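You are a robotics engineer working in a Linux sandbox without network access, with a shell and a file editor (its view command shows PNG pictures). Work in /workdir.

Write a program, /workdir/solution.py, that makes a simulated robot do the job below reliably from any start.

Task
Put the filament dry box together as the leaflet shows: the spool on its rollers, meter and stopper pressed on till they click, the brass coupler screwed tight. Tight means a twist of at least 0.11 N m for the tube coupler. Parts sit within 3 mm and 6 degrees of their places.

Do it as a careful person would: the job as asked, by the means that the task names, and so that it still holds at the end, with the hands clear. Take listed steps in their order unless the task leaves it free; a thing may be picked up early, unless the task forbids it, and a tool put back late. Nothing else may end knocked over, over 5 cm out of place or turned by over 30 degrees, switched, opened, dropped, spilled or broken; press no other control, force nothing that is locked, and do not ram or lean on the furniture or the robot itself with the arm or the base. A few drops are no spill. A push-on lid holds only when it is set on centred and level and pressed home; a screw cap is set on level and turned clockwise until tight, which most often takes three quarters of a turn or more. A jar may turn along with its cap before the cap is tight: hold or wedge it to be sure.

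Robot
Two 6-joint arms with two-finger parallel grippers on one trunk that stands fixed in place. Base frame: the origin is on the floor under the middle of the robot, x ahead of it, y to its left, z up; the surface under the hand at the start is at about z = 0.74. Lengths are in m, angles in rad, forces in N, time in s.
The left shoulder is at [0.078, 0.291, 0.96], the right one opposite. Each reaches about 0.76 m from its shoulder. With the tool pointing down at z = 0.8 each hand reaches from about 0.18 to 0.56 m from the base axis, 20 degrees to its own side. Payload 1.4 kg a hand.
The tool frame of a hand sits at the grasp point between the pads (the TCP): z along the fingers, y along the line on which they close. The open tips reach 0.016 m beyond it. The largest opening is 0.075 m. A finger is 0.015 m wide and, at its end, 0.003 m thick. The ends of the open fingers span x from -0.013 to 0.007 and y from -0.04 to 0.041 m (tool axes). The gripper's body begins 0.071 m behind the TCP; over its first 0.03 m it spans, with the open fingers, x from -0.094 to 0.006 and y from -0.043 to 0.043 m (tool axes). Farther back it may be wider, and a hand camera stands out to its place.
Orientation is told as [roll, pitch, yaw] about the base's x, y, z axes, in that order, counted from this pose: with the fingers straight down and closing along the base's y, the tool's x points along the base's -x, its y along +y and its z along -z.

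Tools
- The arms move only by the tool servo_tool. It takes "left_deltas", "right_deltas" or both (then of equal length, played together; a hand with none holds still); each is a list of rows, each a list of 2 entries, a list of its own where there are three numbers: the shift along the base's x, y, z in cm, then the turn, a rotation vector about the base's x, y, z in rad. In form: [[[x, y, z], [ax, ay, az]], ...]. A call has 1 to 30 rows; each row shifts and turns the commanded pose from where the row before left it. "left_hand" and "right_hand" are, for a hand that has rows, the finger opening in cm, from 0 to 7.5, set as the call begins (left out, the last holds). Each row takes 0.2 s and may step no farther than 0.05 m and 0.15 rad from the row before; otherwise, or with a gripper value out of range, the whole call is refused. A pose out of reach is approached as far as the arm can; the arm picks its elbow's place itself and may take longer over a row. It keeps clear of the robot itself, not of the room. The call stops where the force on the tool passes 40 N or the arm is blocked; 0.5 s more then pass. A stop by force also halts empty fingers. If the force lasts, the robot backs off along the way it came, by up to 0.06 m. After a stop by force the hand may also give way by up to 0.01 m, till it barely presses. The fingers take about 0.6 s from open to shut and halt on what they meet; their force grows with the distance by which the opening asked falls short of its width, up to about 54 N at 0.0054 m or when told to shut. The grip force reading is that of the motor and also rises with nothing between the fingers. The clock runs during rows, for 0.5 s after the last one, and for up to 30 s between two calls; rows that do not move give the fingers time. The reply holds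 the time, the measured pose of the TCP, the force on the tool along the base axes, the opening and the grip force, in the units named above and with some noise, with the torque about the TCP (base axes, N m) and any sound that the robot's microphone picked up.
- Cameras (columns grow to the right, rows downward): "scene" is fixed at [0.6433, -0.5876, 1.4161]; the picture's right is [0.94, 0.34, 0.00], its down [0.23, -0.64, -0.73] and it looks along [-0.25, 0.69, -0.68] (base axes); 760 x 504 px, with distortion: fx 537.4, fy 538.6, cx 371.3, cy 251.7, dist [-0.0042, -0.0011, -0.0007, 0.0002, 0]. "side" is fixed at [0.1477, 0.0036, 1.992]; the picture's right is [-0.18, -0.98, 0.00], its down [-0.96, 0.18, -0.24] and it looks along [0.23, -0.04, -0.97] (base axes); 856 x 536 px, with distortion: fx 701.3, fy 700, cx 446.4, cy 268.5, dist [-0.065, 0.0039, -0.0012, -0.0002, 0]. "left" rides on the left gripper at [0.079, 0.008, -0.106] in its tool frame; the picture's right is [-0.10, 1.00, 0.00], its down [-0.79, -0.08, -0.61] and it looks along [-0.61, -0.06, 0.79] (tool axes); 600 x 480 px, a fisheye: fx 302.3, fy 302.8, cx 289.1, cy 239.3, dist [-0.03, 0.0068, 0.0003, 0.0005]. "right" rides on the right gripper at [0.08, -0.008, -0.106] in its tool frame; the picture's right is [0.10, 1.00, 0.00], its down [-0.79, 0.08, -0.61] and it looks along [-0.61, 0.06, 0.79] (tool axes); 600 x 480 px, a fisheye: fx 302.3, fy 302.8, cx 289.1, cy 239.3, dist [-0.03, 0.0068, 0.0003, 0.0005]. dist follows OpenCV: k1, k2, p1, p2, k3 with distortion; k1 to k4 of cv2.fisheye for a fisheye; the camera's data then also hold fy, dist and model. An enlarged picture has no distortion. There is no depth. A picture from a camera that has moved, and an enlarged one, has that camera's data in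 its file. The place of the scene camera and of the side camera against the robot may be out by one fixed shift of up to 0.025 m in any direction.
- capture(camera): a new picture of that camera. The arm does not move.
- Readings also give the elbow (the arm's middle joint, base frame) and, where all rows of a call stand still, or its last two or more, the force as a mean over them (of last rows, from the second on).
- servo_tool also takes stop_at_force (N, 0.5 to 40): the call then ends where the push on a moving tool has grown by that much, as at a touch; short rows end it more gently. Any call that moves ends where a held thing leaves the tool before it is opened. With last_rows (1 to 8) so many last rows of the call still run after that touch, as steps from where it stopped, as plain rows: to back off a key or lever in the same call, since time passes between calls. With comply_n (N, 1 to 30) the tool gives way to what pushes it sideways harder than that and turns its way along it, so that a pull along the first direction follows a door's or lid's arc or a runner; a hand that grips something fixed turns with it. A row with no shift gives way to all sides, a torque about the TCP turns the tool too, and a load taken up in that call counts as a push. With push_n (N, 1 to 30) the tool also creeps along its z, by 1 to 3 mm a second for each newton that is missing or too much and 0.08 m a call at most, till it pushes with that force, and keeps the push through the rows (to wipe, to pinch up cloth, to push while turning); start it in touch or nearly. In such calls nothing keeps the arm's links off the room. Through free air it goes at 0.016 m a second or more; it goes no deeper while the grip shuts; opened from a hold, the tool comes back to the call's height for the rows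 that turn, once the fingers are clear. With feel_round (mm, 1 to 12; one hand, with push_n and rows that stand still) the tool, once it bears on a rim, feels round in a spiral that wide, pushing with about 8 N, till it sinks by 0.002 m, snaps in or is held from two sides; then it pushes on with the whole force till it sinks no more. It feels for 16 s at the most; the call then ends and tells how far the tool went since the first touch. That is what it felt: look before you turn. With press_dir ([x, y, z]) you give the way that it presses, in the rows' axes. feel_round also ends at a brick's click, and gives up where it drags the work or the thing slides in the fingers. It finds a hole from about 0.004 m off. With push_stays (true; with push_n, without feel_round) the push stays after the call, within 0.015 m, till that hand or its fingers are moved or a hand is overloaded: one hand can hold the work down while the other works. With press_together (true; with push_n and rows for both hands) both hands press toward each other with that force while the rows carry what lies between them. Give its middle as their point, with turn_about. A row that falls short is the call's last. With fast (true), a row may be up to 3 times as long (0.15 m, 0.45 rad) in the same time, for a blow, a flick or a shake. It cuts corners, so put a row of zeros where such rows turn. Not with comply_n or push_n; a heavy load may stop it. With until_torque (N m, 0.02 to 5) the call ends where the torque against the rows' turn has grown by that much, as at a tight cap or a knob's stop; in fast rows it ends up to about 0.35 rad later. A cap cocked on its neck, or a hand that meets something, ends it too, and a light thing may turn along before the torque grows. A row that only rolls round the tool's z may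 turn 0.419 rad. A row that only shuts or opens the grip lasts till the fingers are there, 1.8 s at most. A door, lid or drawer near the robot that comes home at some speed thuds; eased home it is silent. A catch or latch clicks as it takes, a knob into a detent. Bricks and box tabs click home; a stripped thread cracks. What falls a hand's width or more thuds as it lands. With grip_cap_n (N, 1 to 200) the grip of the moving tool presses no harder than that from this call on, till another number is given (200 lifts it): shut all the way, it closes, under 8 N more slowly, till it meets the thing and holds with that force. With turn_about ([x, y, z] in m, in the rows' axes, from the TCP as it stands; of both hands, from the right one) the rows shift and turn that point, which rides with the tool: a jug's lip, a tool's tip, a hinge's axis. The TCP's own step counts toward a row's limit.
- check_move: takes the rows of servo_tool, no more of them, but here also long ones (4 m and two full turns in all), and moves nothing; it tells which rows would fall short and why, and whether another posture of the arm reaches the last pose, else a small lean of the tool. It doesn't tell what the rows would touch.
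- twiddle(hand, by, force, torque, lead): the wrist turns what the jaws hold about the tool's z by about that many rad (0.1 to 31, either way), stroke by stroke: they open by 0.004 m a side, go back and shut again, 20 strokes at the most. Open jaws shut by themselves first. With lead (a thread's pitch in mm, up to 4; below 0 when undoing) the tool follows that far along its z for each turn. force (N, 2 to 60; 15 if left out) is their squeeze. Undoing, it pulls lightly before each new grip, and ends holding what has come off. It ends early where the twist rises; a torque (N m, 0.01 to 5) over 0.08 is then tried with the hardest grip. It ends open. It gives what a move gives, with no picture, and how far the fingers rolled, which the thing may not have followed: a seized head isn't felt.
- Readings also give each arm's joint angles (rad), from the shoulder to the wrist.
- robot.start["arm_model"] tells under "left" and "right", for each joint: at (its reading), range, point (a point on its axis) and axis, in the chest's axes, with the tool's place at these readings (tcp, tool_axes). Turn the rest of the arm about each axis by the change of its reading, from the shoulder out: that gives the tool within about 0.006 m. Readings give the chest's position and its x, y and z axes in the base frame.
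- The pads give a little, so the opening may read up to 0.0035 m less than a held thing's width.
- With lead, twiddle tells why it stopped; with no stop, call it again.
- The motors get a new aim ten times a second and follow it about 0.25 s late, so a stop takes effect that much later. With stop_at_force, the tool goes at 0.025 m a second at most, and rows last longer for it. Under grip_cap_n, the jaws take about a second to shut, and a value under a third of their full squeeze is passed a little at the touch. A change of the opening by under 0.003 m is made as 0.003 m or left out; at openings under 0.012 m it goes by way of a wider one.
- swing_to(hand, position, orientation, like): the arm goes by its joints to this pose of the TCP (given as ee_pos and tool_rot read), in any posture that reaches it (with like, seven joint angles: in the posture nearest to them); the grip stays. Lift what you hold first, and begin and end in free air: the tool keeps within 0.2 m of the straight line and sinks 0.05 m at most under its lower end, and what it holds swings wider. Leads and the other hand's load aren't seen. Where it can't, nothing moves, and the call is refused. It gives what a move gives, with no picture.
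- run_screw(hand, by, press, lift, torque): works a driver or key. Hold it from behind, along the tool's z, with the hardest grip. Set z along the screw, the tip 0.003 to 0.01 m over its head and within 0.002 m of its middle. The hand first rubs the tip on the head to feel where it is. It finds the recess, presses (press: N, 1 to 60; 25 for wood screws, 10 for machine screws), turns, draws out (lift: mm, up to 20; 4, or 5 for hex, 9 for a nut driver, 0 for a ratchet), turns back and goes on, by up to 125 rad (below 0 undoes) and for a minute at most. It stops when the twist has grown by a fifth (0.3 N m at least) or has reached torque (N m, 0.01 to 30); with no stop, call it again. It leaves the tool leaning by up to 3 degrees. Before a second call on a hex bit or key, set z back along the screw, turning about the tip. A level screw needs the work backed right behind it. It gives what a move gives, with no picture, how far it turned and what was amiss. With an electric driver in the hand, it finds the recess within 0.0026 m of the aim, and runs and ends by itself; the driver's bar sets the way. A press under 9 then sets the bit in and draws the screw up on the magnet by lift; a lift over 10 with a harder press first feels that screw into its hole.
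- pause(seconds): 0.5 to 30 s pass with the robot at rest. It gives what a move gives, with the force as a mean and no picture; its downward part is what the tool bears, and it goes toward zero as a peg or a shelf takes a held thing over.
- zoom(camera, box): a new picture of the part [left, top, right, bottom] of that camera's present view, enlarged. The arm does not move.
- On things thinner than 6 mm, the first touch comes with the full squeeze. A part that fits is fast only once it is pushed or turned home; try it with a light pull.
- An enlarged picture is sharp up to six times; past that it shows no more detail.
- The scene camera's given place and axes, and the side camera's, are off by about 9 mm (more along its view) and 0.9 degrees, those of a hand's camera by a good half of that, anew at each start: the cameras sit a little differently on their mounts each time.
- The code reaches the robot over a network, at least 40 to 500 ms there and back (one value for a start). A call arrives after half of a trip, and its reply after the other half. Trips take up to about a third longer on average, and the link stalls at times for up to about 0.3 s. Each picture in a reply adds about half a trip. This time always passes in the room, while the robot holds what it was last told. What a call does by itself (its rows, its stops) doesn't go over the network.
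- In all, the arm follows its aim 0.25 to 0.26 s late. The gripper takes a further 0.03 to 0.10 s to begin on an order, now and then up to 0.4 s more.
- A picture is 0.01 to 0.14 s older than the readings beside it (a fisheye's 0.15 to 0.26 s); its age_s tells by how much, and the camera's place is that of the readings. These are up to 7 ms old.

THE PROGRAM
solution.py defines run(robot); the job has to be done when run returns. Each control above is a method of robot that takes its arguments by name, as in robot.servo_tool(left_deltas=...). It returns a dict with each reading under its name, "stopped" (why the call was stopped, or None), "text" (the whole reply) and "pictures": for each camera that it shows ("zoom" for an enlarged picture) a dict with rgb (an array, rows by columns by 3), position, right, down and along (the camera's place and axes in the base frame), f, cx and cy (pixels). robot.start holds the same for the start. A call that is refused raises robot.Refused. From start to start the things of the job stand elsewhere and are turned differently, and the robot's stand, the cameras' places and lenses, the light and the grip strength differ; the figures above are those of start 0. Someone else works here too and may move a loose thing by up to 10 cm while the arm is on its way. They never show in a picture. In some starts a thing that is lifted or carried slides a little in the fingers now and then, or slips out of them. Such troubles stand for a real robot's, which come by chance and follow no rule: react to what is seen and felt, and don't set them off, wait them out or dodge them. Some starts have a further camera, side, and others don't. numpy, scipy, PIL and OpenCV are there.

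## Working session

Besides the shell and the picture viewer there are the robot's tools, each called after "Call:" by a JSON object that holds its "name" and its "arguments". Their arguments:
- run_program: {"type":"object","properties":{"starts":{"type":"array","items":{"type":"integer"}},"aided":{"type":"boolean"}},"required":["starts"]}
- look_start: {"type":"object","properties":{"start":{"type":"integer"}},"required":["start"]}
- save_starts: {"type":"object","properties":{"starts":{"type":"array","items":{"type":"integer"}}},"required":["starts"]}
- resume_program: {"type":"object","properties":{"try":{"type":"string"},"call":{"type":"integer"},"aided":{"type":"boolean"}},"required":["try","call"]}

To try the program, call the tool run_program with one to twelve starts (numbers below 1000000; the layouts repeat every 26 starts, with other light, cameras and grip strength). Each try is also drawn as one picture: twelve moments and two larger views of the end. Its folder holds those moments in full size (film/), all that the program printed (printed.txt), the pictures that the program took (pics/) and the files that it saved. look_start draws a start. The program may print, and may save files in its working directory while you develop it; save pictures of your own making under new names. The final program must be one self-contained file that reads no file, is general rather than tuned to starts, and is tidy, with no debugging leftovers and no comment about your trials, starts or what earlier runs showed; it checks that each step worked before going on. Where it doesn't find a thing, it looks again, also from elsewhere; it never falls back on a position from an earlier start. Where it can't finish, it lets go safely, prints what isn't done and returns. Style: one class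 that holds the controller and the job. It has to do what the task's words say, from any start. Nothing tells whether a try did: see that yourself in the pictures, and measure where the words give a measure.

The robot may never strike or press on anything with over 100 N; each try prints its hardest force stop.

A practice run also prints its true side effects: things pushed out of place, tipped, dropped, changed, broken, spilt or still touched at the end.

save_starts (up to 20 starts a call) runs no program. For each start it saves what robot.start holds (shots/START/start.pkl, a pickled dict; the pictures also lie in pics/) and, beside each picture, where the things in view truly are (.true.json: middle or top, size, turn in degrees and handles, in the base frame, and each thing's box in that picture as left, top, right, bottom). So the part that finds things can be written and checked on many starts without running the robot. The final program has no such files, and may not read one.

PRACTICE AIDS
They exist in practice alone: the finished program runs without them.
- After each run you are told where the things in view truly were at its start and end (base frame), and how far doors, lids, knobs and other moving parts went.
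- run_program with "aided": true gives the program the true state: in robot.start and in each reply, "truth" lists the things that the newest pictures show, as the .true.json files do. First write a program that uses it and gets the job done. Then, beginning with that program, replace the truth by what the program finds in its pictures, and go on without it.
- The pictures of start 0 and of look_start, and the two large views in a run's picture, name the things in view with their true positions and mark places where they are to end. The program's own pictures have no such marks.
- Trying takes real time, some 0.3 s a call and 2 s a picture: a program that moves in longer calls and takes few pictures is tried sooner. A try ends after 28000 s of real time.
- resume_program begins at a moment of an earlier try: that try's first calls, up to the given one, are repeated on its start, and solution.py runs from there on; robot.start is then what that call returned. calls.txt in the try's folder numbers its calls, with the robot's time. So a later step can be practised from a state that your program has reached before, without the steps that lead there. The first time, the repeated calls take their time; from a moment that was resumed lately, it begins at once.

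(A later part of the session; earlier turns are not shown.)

```bash
cd /workdir; cat src/a_geometry.py src/b_fit.py
```

```text
"""Assemble the filament dry box as its leaflet shows, with two arms and their hand cameras."""
import contextlib
import functools
import itertools
from types import SimpleNamespace as Record

import cv2
import numpy as np
from scipy.spatial import ConvexHull
from scipy.spatial.transform import Rotation

MM = 1e-3
DEG = np.pi / 180
X, Y, Z = np.eye(3)
TABLE, BOARD = 0.74, 0.746      # heights of the table and of the board that the kit lies on


# ---------------------------------------------------------------- poses

def turn(vector):
    """Rotation matrix of a rotation vector."""
    return cv2.Rodrigues(np.asarray(vector, float))[0]


def turn_of(matrix):
    """Rotation vector of a rotation matrix or pose, or of a stack of them."""
    return Rotation.from_matrix(matrix[..., :3, :3]).as_rotvec()


def pose(rotation=np.eye(3), position=(0, 0, 0)):
    result = np.eye(4)
    result[:3, :3], result[:3, 3] = rotation, position
    return result


def shift(vector):
    return pose(position=vector)


def spin(vector):
    return pose(turn(vector))


def inverse(frame):
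    return pose(frame[:3, :3].T, -frame[:3, :3].T @ frame[:3, 3])


def carry(frame, points):
    return np.asarray(points) @ frame[:3, :3].T + frame[:3, 3]


def carry_each(frames, points):
    """Points carried by each frame of a stack."""
    return points @ np.swapaxes(frames[..., :3, :3], -1, -2) + frames[..., None, :3, 3]


def spins(axis, angles):
    """A stack of frames turned about one axis."""
    cross = np.zeros((4, 4))
    cross[:3, :3] = np.cross(np.eye(3), axis)
    angles = np.asarray(angles, float)[..., None, None]
    return np.eye(4) + np.sin(angles) * cross + (1 - np.cos(angles)) * (cross @ cross)


def unit(vector):
    return vector / np.maximum(np.linalg.norm(vector, axis=-1, keepdims=True), 1e-12)


def length(vector):
    return np.linalg.norm(vector, axis=-1)


def nudged(frame, step):
    """The frame shifted by step[:3] and turned about its own origin by step[3:], in outer axes."""
    return pose(turn(step[3:]) @ frame[:3, :3], frame[:3, 3] + step[:3])


def between(start, end):
    """The step that takes one frame to another, as nudged() reads it."""
    return np.r_[end[:3, 3] - start[:3, 3], turn_of(end[:3, :3] @ start[:3, :3].T)]


def swing(start, end):
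    """The shortest rotation that takes one direction to another."""
    axis = np.cross(start, end)
    return turn(unit(axis) * np.arctan2(length(axis), start @ end))


def heading(frame, axis=0):
    return np.arctan2(frame[1, axis], frame[0, axis])


def standing(position, yaw=0.0):
    return pose(turn(Z * yaw), position)


def footprint(frame):
    """The upright frame on the floor under a frame."""
    return standing(frame[:3, 3] * [1, 1, 0], heading(frame))


# ---------------------------------------------------------------- cameras

def lens_pose(picture):
    left, _, right = np.linalg.svd(np.c_[picture["right"], picture["down"], picture["along"]])
    return pose(left @ right, picture["position"])


def project(lens, points):
    """Pixels of points given in the camera's axes."""
    x, y, z = np.moveaxis(np.asarray(points, float), -1, 0)
    k = lens.get("dist")
    if lens.get("model") == "fisheye":
        radius = np.maximum(np.hypot(x, y), 1e-12)
        angle = np.arctan2(radius, z)
        scale = angle * np.polyval([*k[::-1], 1], angle ** 2) / radius
    else:
        z = np.maximum(z, 1e-4)
        scale = 1 / z
        if k is not None:
            scale = scale * np.polyval([k[4], k[1], k[0], 1], np.minimum((x * x + y * y) / z ** 2, 2))
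    return np.stack([lens["f"] * x * scale + lens["cx"], lens.get("fy", lens["f"]) * y * scale + lens["cy"]], -1)


def sight_lines(lens, pixels):
    """Unit directions, in the camera's axes, of pixels."""
    pixels = np.asarray(pixels, float)
    flat = (pixels - [lens["cx"], lens["cy"]]) / [lens["f"], lens.get("fy", lens["f"])]
    seen = length(flat)[..., None]
    true, k = seen, lens.get("dist")
    if lens.get("model") == "fisheye":
        for _ in range(5):
            true = seen / np.polyval([*k[::-1], 1], true ** 2)
        return np.concatenate([unit(flat) * np.sin(true), np.cos(true)], -1)
    if k is not None:
        for _ in range(5):
            true = seen / np.polyval([k[4], k[1], k[0], 1], true ** 2)
    return unit(np.concatenate([unit(flat) * true, np.ones_like(true)], -1))


# ---------------------------------------------------------------- colours

# Each paint as ranges of log(red / green), log(blue / green) and log(brightness / the wood's).
PAINTS = {
    "teal": ((-9, -0.30), (-0.35, 0.17), (-9, 9)),
    "red": ((0.6, 9), (-0.6, 0.4), (-9, 9)),
    "blue": ((-9, -0.04), (0.08, 9), (-9, 9)),
    "purple": ((0.12, 9), (0.05, 9), (-9, 9)),
    "brass": ((-9, 0.75), (-9, -0.48), (-9, 9)),
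    "white": ((-0.05, 0.17), (-0.24, 0.1), (-1.7, 9)),
    "grey": ((-0.06, 0.2), (-0.3, 0.08), (-3, 0.25)),
    "granule": ((0.18, 0.6), (-0.8, -0.24), (-1.9, 0.1)),
    "black": ((-0.2, 0.42), (-0.6, 0.2), (-9, -0.8)),
    "display": ((-0.12, 0.09), (-0.33, -0.08), (-1.3, 9)),
    "card": ((0.18, 0.45), (-0.55, -0.2), (-1.7, 0.1)),
    "finger": ((-0.2, 0.2), (-0.33, 0.2), (-9, -0.35)),
    "paper": ((-0.05, 0.16), (-0.22, 0.1), (-0.6, 9)),
    "pale": ((0.08, 0.225), (-0.46, -0.22), (-0.5, 9)),
    "any": ((-9, 9), (-9, 9), (-9, 9)),
    "lit brass": ((-0.1, 0.75), (-9, -0.52), (-9, 9)),
    "lit white": ((-0.05, 0.15), (-0.13, 0.1), (0.03, 9)),
    "lit grey": ((-0.06, 0.15), (-0.125, 0.08), (-0.7, 0.2)),
    "lit granule": ((0.18, 0.6), (-0.8, -0.24), (-1.3, 0.1)),
    "lit card": ((0.18, 0.45), (-0.55, -0.2), (-1.2, 0.1)),
    "lit display": ((-0.12, 0.08), (-0.3, -0.08), (-0.6, 9)),
}
PAINT_NAMES = list(PAINTS)
PAINT_RANGES = np.array(list(PAINTS.values()), np.float32)
WOOD_CHROMA = np.array([0.17, -0.31])


def wood_tone(rgb):
    """Log colour of the table's wood in a picture: the white balance and brightness reference."""
    tones = np.log(rgb[::4, ::4].reshape(-1, 3) + 4.0)
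    red, blue = tones[:, 0] - tones[:, 1], tones[:, 2] - tones[:, 1]
    wood = tones[(red > 0.03) & (red < 0.36) & (blue < -0.14) & (blue > -0.55)]
    if len(wood) < 300:
        return None
    wood = wood[wood[:, 1] >= np.median(wood[:, 1])]
    green = np.median(wood[:, 1])
    red, blue = np.median(wood[:, [0, 2]] - wood[:, [1]], 0) - WOOD_CHROMA
    return np.array([green + red, green, green + blue], np.float32)


def likeness(tones, paint):
    """How well balanced log colours match a paint (an index into PAINTS), from 0 to 1."""
    features = np.stack([tones[..., 0] - tones[..., 1], tones[..., 2] - tones[..., 1], tones[..., 1]], -1)
    ranges = PAINT_RANGES[paint]
    inside = np.minimum(features - ranges[..., 0], ranges[..., 1] - features) / np.float32([0.06, 0.06, 0.3])
    return np.clip(0.5 + inside, 0, 1).min(-1)


def blurred(view, sigma):
    sigma = 0.7 * 1.5 ** max(0, round(np.log(sigma / 0.7) / np.log(1.5)))
    if sigma not in view.cache:
        view.cache[sigma] = cv2.GaussianBlur(view.rgb.astype(np.float32), (0, 0), sigma)
    return view.cache[sigma]


# ---------------------------------------------------------------- shapes

def block(x, y, z):
    return np.array(list(itertools.product(x, y, z)), float)


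def lathe(profile, centre=(0, 0), sides=36):
    """Corner points of a body of revolution about z, from (radius, height) pairs."""
    angles = np.arange(sides) * 2 * np.pi / sides
    return np.array([[centre[0] + r * np.cos(a), centre[1] + r * np.sin(a), z] for r, z in profile for a in angles])


def slab(half_x, half_y, corner, heights):
    """Corner points of a plate with rounded corners."""
    angles = np.linspace(0, np.pi / 2, 6)
    return np.array([[sx * (half_x - corner * (1 - np.cos(a))), sy * (half_y - corner * (1 - np.sin(a))), z]
                     for sx in (-1, 1) for sy in (-1, 1) for a in angles for z in heights])


def shape(*solids):
    """A union of convex solids, each given as (paint, corner points in mm), with its edges."""
    corners, ends, sides, planes, paints = [], [], [], [], []
    for paint, points in solids:
        hull = ConvexHull(points * MM)
        _, first, face = np.unique(np.round(hull.equations, 6) + 0.0, axis=0, return_index=True, return_inverse=True)
        face = face.ravel()
        for i, k in itertools.product(range(len(face)), range(3)):
            j = hull.neighbors[i, k]
            if face[i] < face[j]:
                ends.append(np.delete(hull.simplices[i], k) + sum(map(len, corners)))
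                sides.append(hull.equations[[i, j], :3])
        corners.append(points * MM)
        planes.append(hull.equations[first])
        paints.append(PAINT_NAMES.index(paint))
    corners, sides = np.concatenate(corners), np.array(sides)
    low, high = corners.min(0), corners.max(0)
    return Record(corners=corners, ends=np.array(ends), sides=sides, planes=planes, paints=paints, low=low, high=high,
                  sharp=(sides[:, 0] * sides[:, 1]).sum(1) < np.cos(24 * DEG), centre=(low + high) / 2)


def cast(model, origin, directions):
    """Distance, paint and normal of what rays meet first on a shape (inf and -1 for a miss)."""
    count = len(directions)
    nearest, paints, normals = np.full(count, np.inf), np.full(count, -1), np.zeros((count, 3))
    for planes, paint in zip(model.planes, model.paints):
        slope = directions @ planes[:, :3].T
        slope[np.abs(slope) < 1e-9] = 1e-9
        reach = -(planes[:, :3] @ origin + planes[:, 3]) / slope
        entries = np.where(slope < 0, reach, -np.inf)
        face = entries.argmax(1)
        entry = entries[np.arange(count), face]
        hit = (entry > 0) & (entry < np.minimum(np.where(slope > 0, reach, np.inf).min(1), nearest))
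        nearest[hit], paints[hit], normals[hit] = entry[hit], paint, planes[face[hit], :3]
    return nearest, paints, normals


def first_hits(eye, rays, others):
    """Distance along each ray to the nearest of the (shape, pose) pairs."""
    depths = np.full(len(rays), np.inf)
    for model, frame in others:
        middle, radius = carry(frame, model.centre) - eye, length(model.high - model.low) / 2
        near = np.flatnonzero(rays @ middle > np.sqrt(max(middle @ middle - radius ** 2, 0)) - (length(middle) < radius))
        if len(near):
            depths[near] = np.minimum(depths[near], cast(model, carry(inverse(frame), eye), rays[near] @ frame[:3, :3])[0])
    return depths


def hidden(eye, points, others):
    """Which points lie behind, or just in front of, one of the (shape, pose) pairs."""
    return first_hits(eye, unit(points - eye), others) < length(points - eye) + MM


def in_picture(view, points, border=3):
    local = carry(inverse(view.pose), points)
    pixels = project(view.lens, local)
    height, width = view.rgb.shape[:2]
    inside = (local[:, 2] > 0.02) & (pixels > border).all(1) & (pixels < [width - border, height - border]).all(1)
    if view.lens.get("model") == "fisheye":
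        inside &= unit(local)[:, 2] > np.cos(60 * DEG)
    return inside


def visible_edges(model, frame, view, grain, count, others=()):
    """Points along the edges of a shape that a view should show, with the paints on their two sides."""
    eye = carry(inverse(frame), view.pose[:3, 3])
    start, end = model.corners[model.ends[:, 0]], model.corners[model.ends[:, 1]]
    facing = ((eye - start)[:, None] * model.sides).sum(2) > 0
    chosen = np.flatnonzero((facing[:, 0] != facing[:, 1]) | (facing[:, 0] & model.sharp))
    spans = length(np.cross(end - start, unit(start - eye)))[chosen]
    marks = (np.arange(count) + 0.5) / count * spans.sum()
    slot = np.searchsorted(np.cumsum(spans), marks)
    edge, share = chosen[slot], (1 - (np.cumsum(spans)[slot] - marks) / spans[slot])[:, None]
    points = start[edge] * (1 - share) + end[edge] * share
    along = unit(end - start)[edge]
    across = unit(np.cross(along, points - eye))
    rays = unit(np.concatenate([points - grain * across, points + grain * across, points]) - eye)
    depth, paint, normal = (a.reshape(3, count, *a.shape[1:]) for a in cast(model, eye, rays))
    keep = (depth[2] > length(points - eye) - 0.4 * MM) & in_picture(view, carry(frame, points))
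    keep &= (paint[0] != paint[1]) | ((paint[0] >= 0) & ((normal[0] * normal[1]).sum(1) < np.cos(30 * DEG)))
    for side in (-1, 1):
        rest = np.flatnonzero(keep)
        beside = carry(frame, points[rest] + side * (grain + MM) * across[rest])
        keep[rest] = ~hidden(view.pose[:3, 3], beside, [*view.blockers, *others])
    rise = (normal[1] - normal[0]) @ frame[2, :3]
    return Record(points=points[keep], along=along[keep], across=across[keep], paint=paint[:2, keep], rise=rise[keep],
                  edge=edge[keep], share=share[keep])


def match_edges(edges, frame, view, reach):
    """For each edge point, the offset across the edge (pixels) of the best matching edge in the picture."""
    to_lens = inverse(view.pose) @ frame
    pixels = project(view.lens, carry(to_lens, edges.points))
    along = unit(project(view.lens, carry(to_lens, edges.points + 1e-4 * edges.along)) - pixels)
    sideways = (project(view.lens, carry(to_lens, edges.points + 1e-4 * edges.across)) - pixels) / 1e-4
    normal = unit(sideways - along * (sideways * along).sum(1, keepdims=True))
    scale = np.median((sideways * normal).sum(1))
    step = max(0.8, reach * scale / 10)
    taps = np.arange(-13, 14) * step
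    grid = (pixels[:, None, None] + taps[None, :, None, None] * normal[:, None, None]
            + np.array([-1.5, 0, 1.5])[None, None, :, None] * step * along[:, None, None])
    grid = grid.reshape(len(pixels), -1, 2).astype(np.float32)
    strip = cv2.remap(blurred(view, 0.8 * step), grid, None, cv2.INTER_LINEAR, borderMode=cv2.BORDER_REPLICATE)
    strip = strip.reshape(len(pixels), len(taps), 3, 3).mean(2)
    tones = np.log(strip + 4) - view.tone
    slope = strip[:, 2:] - strip[:, :-2]
    steep = length(slope)
    contrast = steep[:, 2:-2] / (length(strip[:, 3:-3]) + 30)
    score = contrast ** 2 / (contrast ** 2 + 0.05 ** 2)
    score *= (steep[:, 2:-2] >= steep[:, 1:-3]) & (steep[:, 2:-2] > steep[:, 3:-1])
    flanks = (tones[:, 1:-5], tones[:, 5:-1])
    for side in (0, 1):
        own, other = edges.paint[side][:, None], edges.paint[1 - side][:, None]
        score *= np.where(own >= 0, 0.1 + 0.9 * likeness(flanks[side], own), 1 - 0.7 * likeness(flanks[side], other))
    matt_crease = ((edges.paint[0] == edges.paint[1]) & (edges.paint[0] != PAINT_NAMES.index("brass")))[:, None]
    score *= np.where(matt_crease & (edges.rise[:, None] * np.sign(slope[:, 2:-2, 1]) < -0.25), 0.15, 1)
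    best = (score * np.exp(-0.5 * (taps[3:-3] / max(reach * scale * 0.7, 2)) ** 2)).argmax(1)
    rows = np.arange(len(best))
    before, peak, after = (steep[rows, best + k] for k in (1, 2, 3))
    offset = taps[best + 3] + step * np.clip(0.5 * (before - after) / np.minimum(before - 2 * peak + after, -1e-6), -1, 1)
    return Record(pixels=pixels + offset[:, None] * normal, normal=normal, score=score[rows, best], scale=scale)


def edge_gaps(edges, matches, frame, view):
    """Distances (m, at the shape) between projected edge points and their matches."""
    pixels = project(view.lens, carry(inverse(view.pose) @ frame, edges.points))
    return ((matches.pixels - pixels) * matches.normal).sum(1) / matches.scale


def distinct_length(matches, hits, grain=1.5 * MM):
    """The length of the edges in a picture that were hit, each stretch of them counted once."""
    order = np.argsort(-hits)
    _, first = np.unique(np.round(matches.pixels[order] / matches.scale / grain), axis=0, return_index=True)
    return hits[order[first]].sum() * grain


def fit(model, start, views, spread, reaches=(8, 4, 2, 1, 1), count=500, prior=None, others=()):
    """Pose of a shape that lays its edges on those in the views.

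    spread is the uncertainty of the prior pose (start, unless given) as six standard deviations or as a covariance;
    reaches are the search widths in mm. The result's support is the share of the expected edges that was found.
    """
    prior = start if prior is None else prior
    spread = np.asarray(spread, float)
    stiffness = np.diag(spread ** -2) if spread.ndim == 1 else np.linalg.inv(spread)
    frame, found, normal = start, [], stiffness
    for reach in np.array(reaches) * MM:
        found, independent = [], 60 * min(1.0, MM / reach)
        for view in views:
            pixel = length(carry(frame, model.centre) - view.pose[:3, 3]) / view.lens["f"]
            edges = visible_edges(model, frame, view, max(1.3 * pixel, 0.12 * reach, 0.3 * MM), count, others)
            if len(edges.points) >= 8:
                found.append((edges, match_edges(edges, frame, view, reach), view, max(0.2 * reach, 0.5 * pixel)))
        for _ in range(4):
            normal, pull = stiffness.copy(), stiffness @ between(frame, prior)
            for edges, matches, view, sigma in found:
                gaps = edge_gaps(edges, matches, frame, view)
                slopes = np.stack([gaps - edge_gaps(edges, matches, nudged(frame, 1e-5 * e), view) for e in np.eye(6)], 1) / 1e-5
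                weight = matches.score / (1 + (gaps / (1.5 * sigma)) ** 2) / sigma ** 2 * independent / count
                normal += slopes.T @ (slopes * weight[:, None])
                pull += slopes.T @ (gaps * weight)
            frame = nudged(frame, np.linalg.solve(normal, pull))
    hits = [m.score * (np.abs(edge_gaps(e, m, frame, v)) < max(2 * sigma, 0.5 * MM)) for e, m, v, sigma in found]
    explained = sum(distinct_length(matches, each) for (_, matches, _, _), each in zip(found, hits))
    hits = np.concatenate(hits) if hits else np.zeros(0)
    return Record(pose=frame, support=hits.sum() / (len(hits) + 0.04 * count), seen=len(hits) / count, explained=explained,
                  found=found)
```

```bash
cd /workdir; cat src/c_models.py src/d_arms.py
```

```text
# ---------------------------------------------------------------- the kit and the gripper (mm)

def base_shape():
    solids = [("teal", slab(102, 48, 6, (0, 7)))]
    for s in (-1, 1):
        for x0, x1, c0, c1 in ((-95, -39.4, 2, 1.5), (-32.6, 32.6, 1.5, 1.5), (39.4, 95, 1.5, 2)):
            solids.append(("teal", np.r_[block((x0, x1), (s * 31, s * 40), (1, 25)),
                                         block((x0 + c0, x1 - c1), (s * 31, s * 38), (28.8,))]))
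        solids += [("teal", block((-95, 95), (s * 31, s * 40), (1, 19))),
                   ("teal", block((-95, 95), (s * 38, s * 40), (1, 24.9))),
                   ("teal", block((s * 62, s * 65.5), (-31, 31), (1, 23.7))),
                   ("teal", block((s * 90.5, s * 94), (-31, 31), (1, 23.7)))]
        solids += [("teal", block((e * 62, e * 94), (s * 26.5, s * 31), (1, 23.7))) for e in (-1, 1)]
    return shape(*solids)


def hood_shape():
    solids = [("teal", slab(99, 44, 4, (140.3, 143))),
              ("teal", np.r_[slab(21.8, 6.8, 2, (142, 165)), slab(20.3, 5.3, 1, (166.8,))]),
              ("white", lathe([(4.9, 143), (4.9, 150.2), (3.9, 151.2)], (46, -22), 20)),
              ("brass", lathe([(5, 143), (5, 150), (4, 151)], (76, 16), 20))]
    ring = lathe([(20.8, 142), (20.8, 149.3), (24.3, 142), (24.3, 149.3)], (-62, 0), 24).reshape(4, 24, 3)
    solids += [("teal", np.r_[ring[:, k - 1], ring[:, k]]) for k in range(24)]
    for s in (-1, 1):
        solids += [("teal", block((-98.6, 98.6), (s * 41.2, s * 44), (0, 6))),
                   ("teal", block((s * 96.3, s * 98.7), (-43.9, 43.9), (0, 6)))]
    return shape(*solids)


def both_ends(*solids):
    return [(paint, points * [1, 1, s]) for paint, points in solids for s in (-1, 1)]


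def basket_shape():
    rim = [slab(145 - inset, 115 - inset, 20 - inset, (0,)) for inset in (0, 4.5)]
    order = np.argsort(np.arctan2(rim[0][:, 1], rim[0][:, 0]))
    outer, inner = rim[0][order], rim[1][order]
    walls = [np.array([outer[k - 1], outer[k], inner[k - 1], inner[k]]) for k in range(len(order))]
    return shape(*[("paper", np.r_[wall, wall + Z * 60]) for wall in walls])


LEAFLET_SLANT = 30 * DEG
SHAPES = {
    "leaflet": shape(("paper", carry(spin(Y * LEAFLET_SLANT), block((0, 3), (-210, 210), (1, 297))))),
    "basket": basket_shape(),
    "board": shape(("pale", slab(285, 150, 8, (0, 6))), ("grey", block((147, 243), (-110, -42), (5, 8.5))),
                   *[("grey", np.r_[block((156, 244), (50, 110), (5, 9)), block(end, (50, 110), (21,))])
                     for end in ((156, 159), (241, 244))]),
    "base": base_shape(),
    "hood": hood_shape(),
    "roller": shape(("white", lathe([(8, -25), (8, 25)], sides=24)),
                    *both_ends(("white", lathe([(8, 24), (10.5, 26.5), (10.5, 29.6)], sides=24)),
                               ("any", lathe([(2.3, 27), (2.3, 36.5)], sides=16)))),
    "spool": shape(("purple", lathe([(53.7, -19.5), (53.7, 19.5)], sides=48)),
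                   *both_ends(("card", lathe([(60, 19.5), (60, 22)], sides=48)),
                              ("black", lathe([(16, 0), (16, 22.05)], sides=24)))),
    "cartridge": shape(("grey", np.r_[slab(11, 25, 2, (-27.8, 27.8)), slab(9.8, 23.8, 1, (-29, 29))]),
                       ("granule", block((-11.05, 11.05), (-21.4, 21.4), (-22.1, 22.1))),
                       ("granule", block((-7.25, 7.25), (-25.05, 25.05), (-22.1, 22.1)))),
    "meter": shape(("black", lathe([(20.5, -8), (20.5, 7), (19.5, 8)])),
                   ("display", block((-15.2, 15.2), (-8.8, 8.8), (0, 8.05)))),
    "stopper": shape(("red", lathe([(8.5, -7.7), (8.5, 6.2), (7, 7.7)])), ("any", lathe([(5.2, -7.75), (5.2, 0)], sides=24))),
    "coupler": shape(("brass", lathe([(10.7, -9), (10.7, 3)])), ("blue", lathe([(6, 3), (6, 7.5)])),
                     ("blue", lathe([(7, 7), (7, 9)])), ("any", lathe([(2, 8), (2, 9.02)], sides=24))),
}
FINGER_SECTIONS = ((16, -4.1, 5.3, -0.3, 2), (14.5, -5.5, 6.5, -0.35, 2.5), (-13, -30, 6.8, 0.66, 7.5),
                   (-53.7, -66.1, 6.6, 3.25, 24.8))      # z, back x, front x, inner y, outer y
PALM = shape(("finger", block((-96, 9), (-70, 70), (-85, -50))), ("finger", lathe([(30, -200), (30, -80)], (-44, 0), 12)))


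@functools.lru_cache
def fingers_shape(opening):
    half = opening / 2 / MM
    solids = []
    for s in (-1, 1):
        cuts = [block((back, front), (s * (half + inner), s * (half + outer)), (z,))
                for z, back, front, inner, outer in FINGER_SECTIONS]
        solids += [("finger", np.concatenate(cuts[:3])), ("finger", np.concatenate(cuts[2:]))]
    return shape(*solids)



# ---------------------------------------------------------------- kinematics

# Joint axes and their offsets from the joint before: swivel, shoulder, elbow, wrist pitch, wrist side, roll.
LINKS = ((Z, (0, 0, 0)), (Y, (0.02, 0, 0)), (Y, (0, 0, 0.264)), (Y, (-0.06, 0, 0.245)), (-X, (0, 0, 0.074)), (Z, (0, 0, 0)))
TOOL_OFFSET = np.array([0.044, 0, 0.1663])
UPPER_ARM, FOREARM, ELBOW_CRANK = 0.264, np.hypot(0.245, 0.06), np.arctan2(0.06, 0.245)
JOINT_LOW = np.array([-2.2, -1.0, ELBOW_CRANK + 0.25, -1.535, -1.535, -2.059])
JOINT_HIGH = np.array([2.2, 2.05, 2.9, 1.535, 1.535, 2.059])
FRICTION_LAG = np.array([8, 22, 14, 13, 16, 14]) * 1e-3      # how far a joint trails its command
STIFFNESS = np.array([80, 80, 80, 12, 10, 10])               # N m per rad
BACKLASH = np.array([3.3, 0, 0, 0, 2.1, 1.5]) * 1e-3
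# Expected size of an arm's errors: joint zeros, sag, the foot's pose, the tool's pose.
ERROR_SPREAD = np.repeat([0.03, 0.04, 0.007, 0.012, 0.002, 0.005], [6, 4, 3, 3, 3, 3])


def link_frames(joints):
    """Frames of the six links and of the tool, relative to the arm's foot; joints may be a stack."""
    frames = [np.eye(4)]
    for k, (axis, offset) in enumerate(LINKS):
        frames.append(frames[-1] @ shift(offset) @ spins(axis, joints[..., k]))
    return frames[1:] + [frames[-1] @ shift(TOOL_OFFSET)]


def solve_joints(tool):
    """Joint angles for tool poses relative to the arm's foot (nan where out of reach)."""
    x, z = tool[..., :3, 0], tool[..., :3, 2]
    wrist = tool[..., :3, 3] - TOOL_OFFSET[0] * x - TOOL_OFFSET[2] * z
    swivel = np.arctan2(wrist[..., 1], wrist[..., 0])
    level = np.swapaxes(spins(Z, swivel)[..., :3, :3], -1, -2)
    x, z, wrist = (np.moveaxis((level @ v[..., None])[..., 0], -1, 0) for v in (x, z, wrist))
    pitch, side = np.arctan2(z[0], z[2]) % (2 * np.pi), np.arcsin(np.clip(z[1], -1, 1))
    out = wrist[0] - LINKS[1][1][0] - LINKS[4][1][2] * np.sin(pitch)
    up = wrist[2] - LINKS[4][1][2] * np.cos(pitch)
    cosine = (out ** 2 + up ** 2 - UPPER_ARM ** 2 - FOREARM ** 2) / (2 * UPPER_ARM * FOREARM)
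    bend = np.where(np.abs(cosine) < 1, np.arccos(np.clip(cosine, -1, 1)), np.nan)
    shoulder = np.arctan2(out, up) - np.arctan2(FOREARM * np.sin(bend), UPPER_ARM + FOREARM * np.cos(bend))
    roll = np.arctan2(x[1] * np.cos(side) - (x[0] * np.sin(pitch) + x[2] * np.cos(pitch)) * np.sin(side),
                      x[0] * np.cos(pitch) - x[2] * np.sin(pitch))
    elbow = bend + ELBOW_CRANK
    return np.stack([swivel, shoulder, elbow, pitch - shoulder - elbow, side, roll], -1)


def joint_errors(errors, joints):
    """How far the links stand from their readings: zero offsets, and sag in proportion to gravity's lever."""
    slopes = np.cumsum(joints[..., 1:4], -1) - [0, ELBOW_CRANK, 0]
    levers = np.cumsum((np.sin(slopes) * [UPPER_ARM, FOREARM, 0.14])[..., ::-1], -1)[..., ::-1]
    sideways = -0.07 * np.sin(joints[..., 4:5]) * np.cos(slopes[..., 2:])
    still = np.zeros_like(sideways)
    return errors[:6] + np.concatenate([still, errors[6:9] * levers, -errors[9] * sideways, still], -1)


def true_frames(arm, joints, errors=None):
    """Where the links and the tool of an arm really are, by its calibration."""
    errors = arm.errors if errors is None else errors
    frames = [nudged(arm.foot, errors[10:16]) @ f for f in link_frames(joints + joint_errors(errors, joints))]
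    return frames[:-1] + [frames[-1] @ nudged(np.eye(4), errors[16:])]


def true_tool(arm, joints=None):
    return true_frames(arm, arm.joints if joints is None else joints)[-1]


def joints_for(arm, tool):
    """The joint angles at which the tool really has the given poses."""
    ideal = solve_joints(inverse(nudged(arm.foot, arm.errors[10:16])) @ tool @ inverse(nudged(np.eye(4), arm.errors[16:])))
    return ideal - joint_errors(arm.errors, ideal - arm.errors[:6])


def joint_room(joints):
    """Distance from the nearest joint limit, negative where a pose is out of reach."""
    return np.nan_to_num(np.minimum(joints - JOINT_LOW, JOINT_HIGH - joints).min(-1), nan=-1)


def tool_slopes(arm, joints, point):
    """Motion of a point that rides with the tool, and the tool's turn, per joint angle."""
    frames = true_frames(arm, joints)
    axes = [frame[:3, :3] @ axis for frame, (axis, _) in zip(frames, LINKS)]
    return np.array([np.r_[np.cross(axis, point - frame[:3, 3]), axis] for frame, axis in zip(frames, axes)]).T


def calibrate(arms, sightings, landmark):
    """Errors of the arms, and the pose of a landmark, that best explain how the hand cameras saw it."""
    size = len(ERROR_SPREAD)
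    state = np.concatenate([arm.errors for arm in arms] + [np.zeros(6)])
    level = between(landmark, standing([*landmark[:2, 3], BOARD], heading(landmark)))
    expected = np.r_[np.zeros(size * len(arms)), level]
    spread = np.concatenate([ERROR_SPREAD] * len(arms) + [[1, 1, 0.003, 0.012, 0.012, 1]])

    def gaps(values):
        place, result = nudged(landmark, values[-6:]), np.zeros((len(sightings), 6))
        for k, arm in enumerate(arms):
            own = [i for i, s in enumerate(sightings) if s.arm is arm]
            if own:
                tools = true_frames(arm, np.array([sightings[i].joints for i in own]), values[k * size:(k + 1) * size])[-1]
                seen = tools @ np.array([sightings[i].from_tool for i in own])
                result[own] = np.c_[seen[:, :3, 3] - place[:3, 3], turn_of(seen @ inverse(place))]
        return result / np.repeat([0.0009, 0.004], 3)

    for _ in range(4):
        now = gaps(state)
        weight = np.repeat(1 / (1 + (now ** 2).sum(1) / (4 * np.median((now ** 2).sum(1)) + 12)), 6)
        slopes = np.stack([(gaps(state + 1e-6 * e) - now).ravel() for e in np.eye(len(state))], 1) / 1e-6
        state = state - np.linalg.solve(slopes.T @ (slopes * weight[:, None]) + np.diag(spread ** -2),
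                                        slopes.T @ (now.ravel() * weight) + (state - expected) / spread ** 2)
    return [state[k * size:(k + 1) * size] for k in range(len(arms))], nudged(landmark, state[-6:])


# ---------------------------------------------------------------- clearance

FAR = 0.03              # clearances beyond this are not told apart
BODY_MARGIN = 0.009     # what the robot keeps between an arm and its body
FOREARM_BALLS = np.array([(-0.06, 0, 0.1), (-0.06, 0, 0.17), (-0.06, 0, 0.245)])
WRIST_BALLS = np.array([(0, 0, 0.04), (-0.06, 0, 0.074)])


def box(frame, half_sizes):
    return Record(frame=frame, half=np.array(half_sizes, float), round=False)


def drum(frame, radius, half_height):
    return Record(frame=frame, half=np.array([radius, radius, half_height], float), round=True)


def upright_box(x, y, z):
    """A box from three (low, high) pairs in mm."""
    limits = np.array([x, y, z]) * MM
    return box(shift(limits.mean(1)), np.diff(limits)[:, 0] / 2)


def upright_drum(radius, z, centre=(0, 0)):
    return drum(shift(np.array([*centre, np.mean(z)]) * MM), radius * MM, (z[1] - z[0]) / 2 * MM)


# The robot's stand, its mast, and the feet of the arms with their plates.
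BODY = [upright_box((-100, 160), (-420, 420), (790, 855)), upright_drum(45, (850, 1600), (-30, 0)),
        *[upright_drum(65, (850, 1050), (60, y)) for y in (-300, 300)],
        *[upright_box((-100, 80), (y - 105, y + 105), (850, 878)) for y in (-300, 300)]]


def placed(solids, frame):
    return [Record(frame=frame @ solid.frame, half=solid.half, round=solid.round) for solid in solids]


def distance_to(solid, points):
    """Signed distance from points to a box or drum."""
    local = carry(inverse(solid.frame), points)
    if solid.round:
        beyond = np.stack([length(local[..., :2]), np.abs(local[..., 2])], -1) - solid.half[1:]
    else:
        beyond = np.abs(local) - solid.half
    return length(np.maximum(beyond, 0)) + np.minimum(beyond.max(-1), 0)


def clearance(balls, radii, solids):
    """For each set of balls (sets, balls, 3), the least gap to the solids."""
    gaps = np.full(balls.shape[:2], FAR)
    x, y, z = (np.ascontiguousarray(balls[..., k]) for k in range(3))
    for solid in solids:
        centre, extent = solid.frame[:3, 3], np.abs(solid.frame[:3, :3]) @ solid.half + FAR
        near = np.nonzero((np.abs(z - centre[2]) < extent[2] + radii) & (np.abs(x - centre[0]) < extent[0] + radii)
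                          & (np.abs(y - centre[1]) < extent[1] + radii))
        gaps[near] = np.minimum(gaps[near], distance_to(solid, balls[near]) - radii[near[1]])
    return gaps.min(1)


def in_sight(eyes, points, solids):
    """Whether the lines from eyes to points pass the solids' bounding boxes."""
    free = np.ones(np.broadcast(eyes, points).shape[:-1], bool)
    for solid in solids:
        start, end = carry(inverse(solid.frame), eyes), carry(inverse(solid.frame), points)
        planes = np.array([(side * solid.half - start) / (end - start + 1e-9) for side in (-1, 1)])
        free &= np.maximum(planes.min(0).max(-1), 0) > np.minimum(planes.max(0).min(-1), 1)
    return free


def hand_balls(opening):
    """Balls (x, y, z, radius) in the tool frame that fill the hand; the farther from the tips, the more padded."""
    balls = [(90, 0, -132, 30)] + [(x, 0, -122, 14) for x in (0, 20, 40, 60)] + [(-44, 0, z, 38) for z in (-105, -135, -165)]
    balls += [(x, y, -76, 18) for x in (-84, -57, -31, -4) for y in (-40, -13, 13, 40)]
    for z, back, thickness, count in ((14.5, -5.5, 3, 3), (9, -10, 4, 4), (2, -17, 5, 4), (-6, -24, 7, 4), (-16, -34, 10, 4),
                                      (-28, -53, 15, 4), (-40, -78, 21, 5), (-55, -97, 29, 5)):
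        radius = thickness / 2
        balls += [(x, side * (opening / 2 / MM + radius), z, radius + max(0, -z) / 20)
                  for x in np.linspace(back + radius, 6.5 - radius, count) for side in (-1, 1)]
    return np.array(balls) * MM


def arm_clearance(arm, joints, balls, solids):
    """Least gap between the solids and an arm whose tool carries the given balls, for a stack of joint angles.

    The robot keeps clear of its own body by its readings, so that has to be allowed for as well.
    """
    def gaps(errors, solids):
        frames = true_frames(arm, joints, errors)
        centres = np.concatenate([carry_each(frames[-1], balls[:, :3]), carry_each(frames[2], FOREARM_BALLS),
                                  carry_each(frames[3], WRIST_BALLS)], 1)
        return clearance(centres, np.r_[balls[:, 3], [0.05] * 5], solids)

    return np.minimum(gaps(arm.errors, solids), gaps(0 * arm.errors, BODY) - BODY_MARGIN)


def strides(start, end, size):
    """Evenly spaced joint angles from just after start to end, no joint moving by more than size at a time."""
    count = max(1, int(np.ceil(np.abs(end - start).max() / size)))
    return start + (end - start) * (np.arange(1, count + 1) / count)[:, None]
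```

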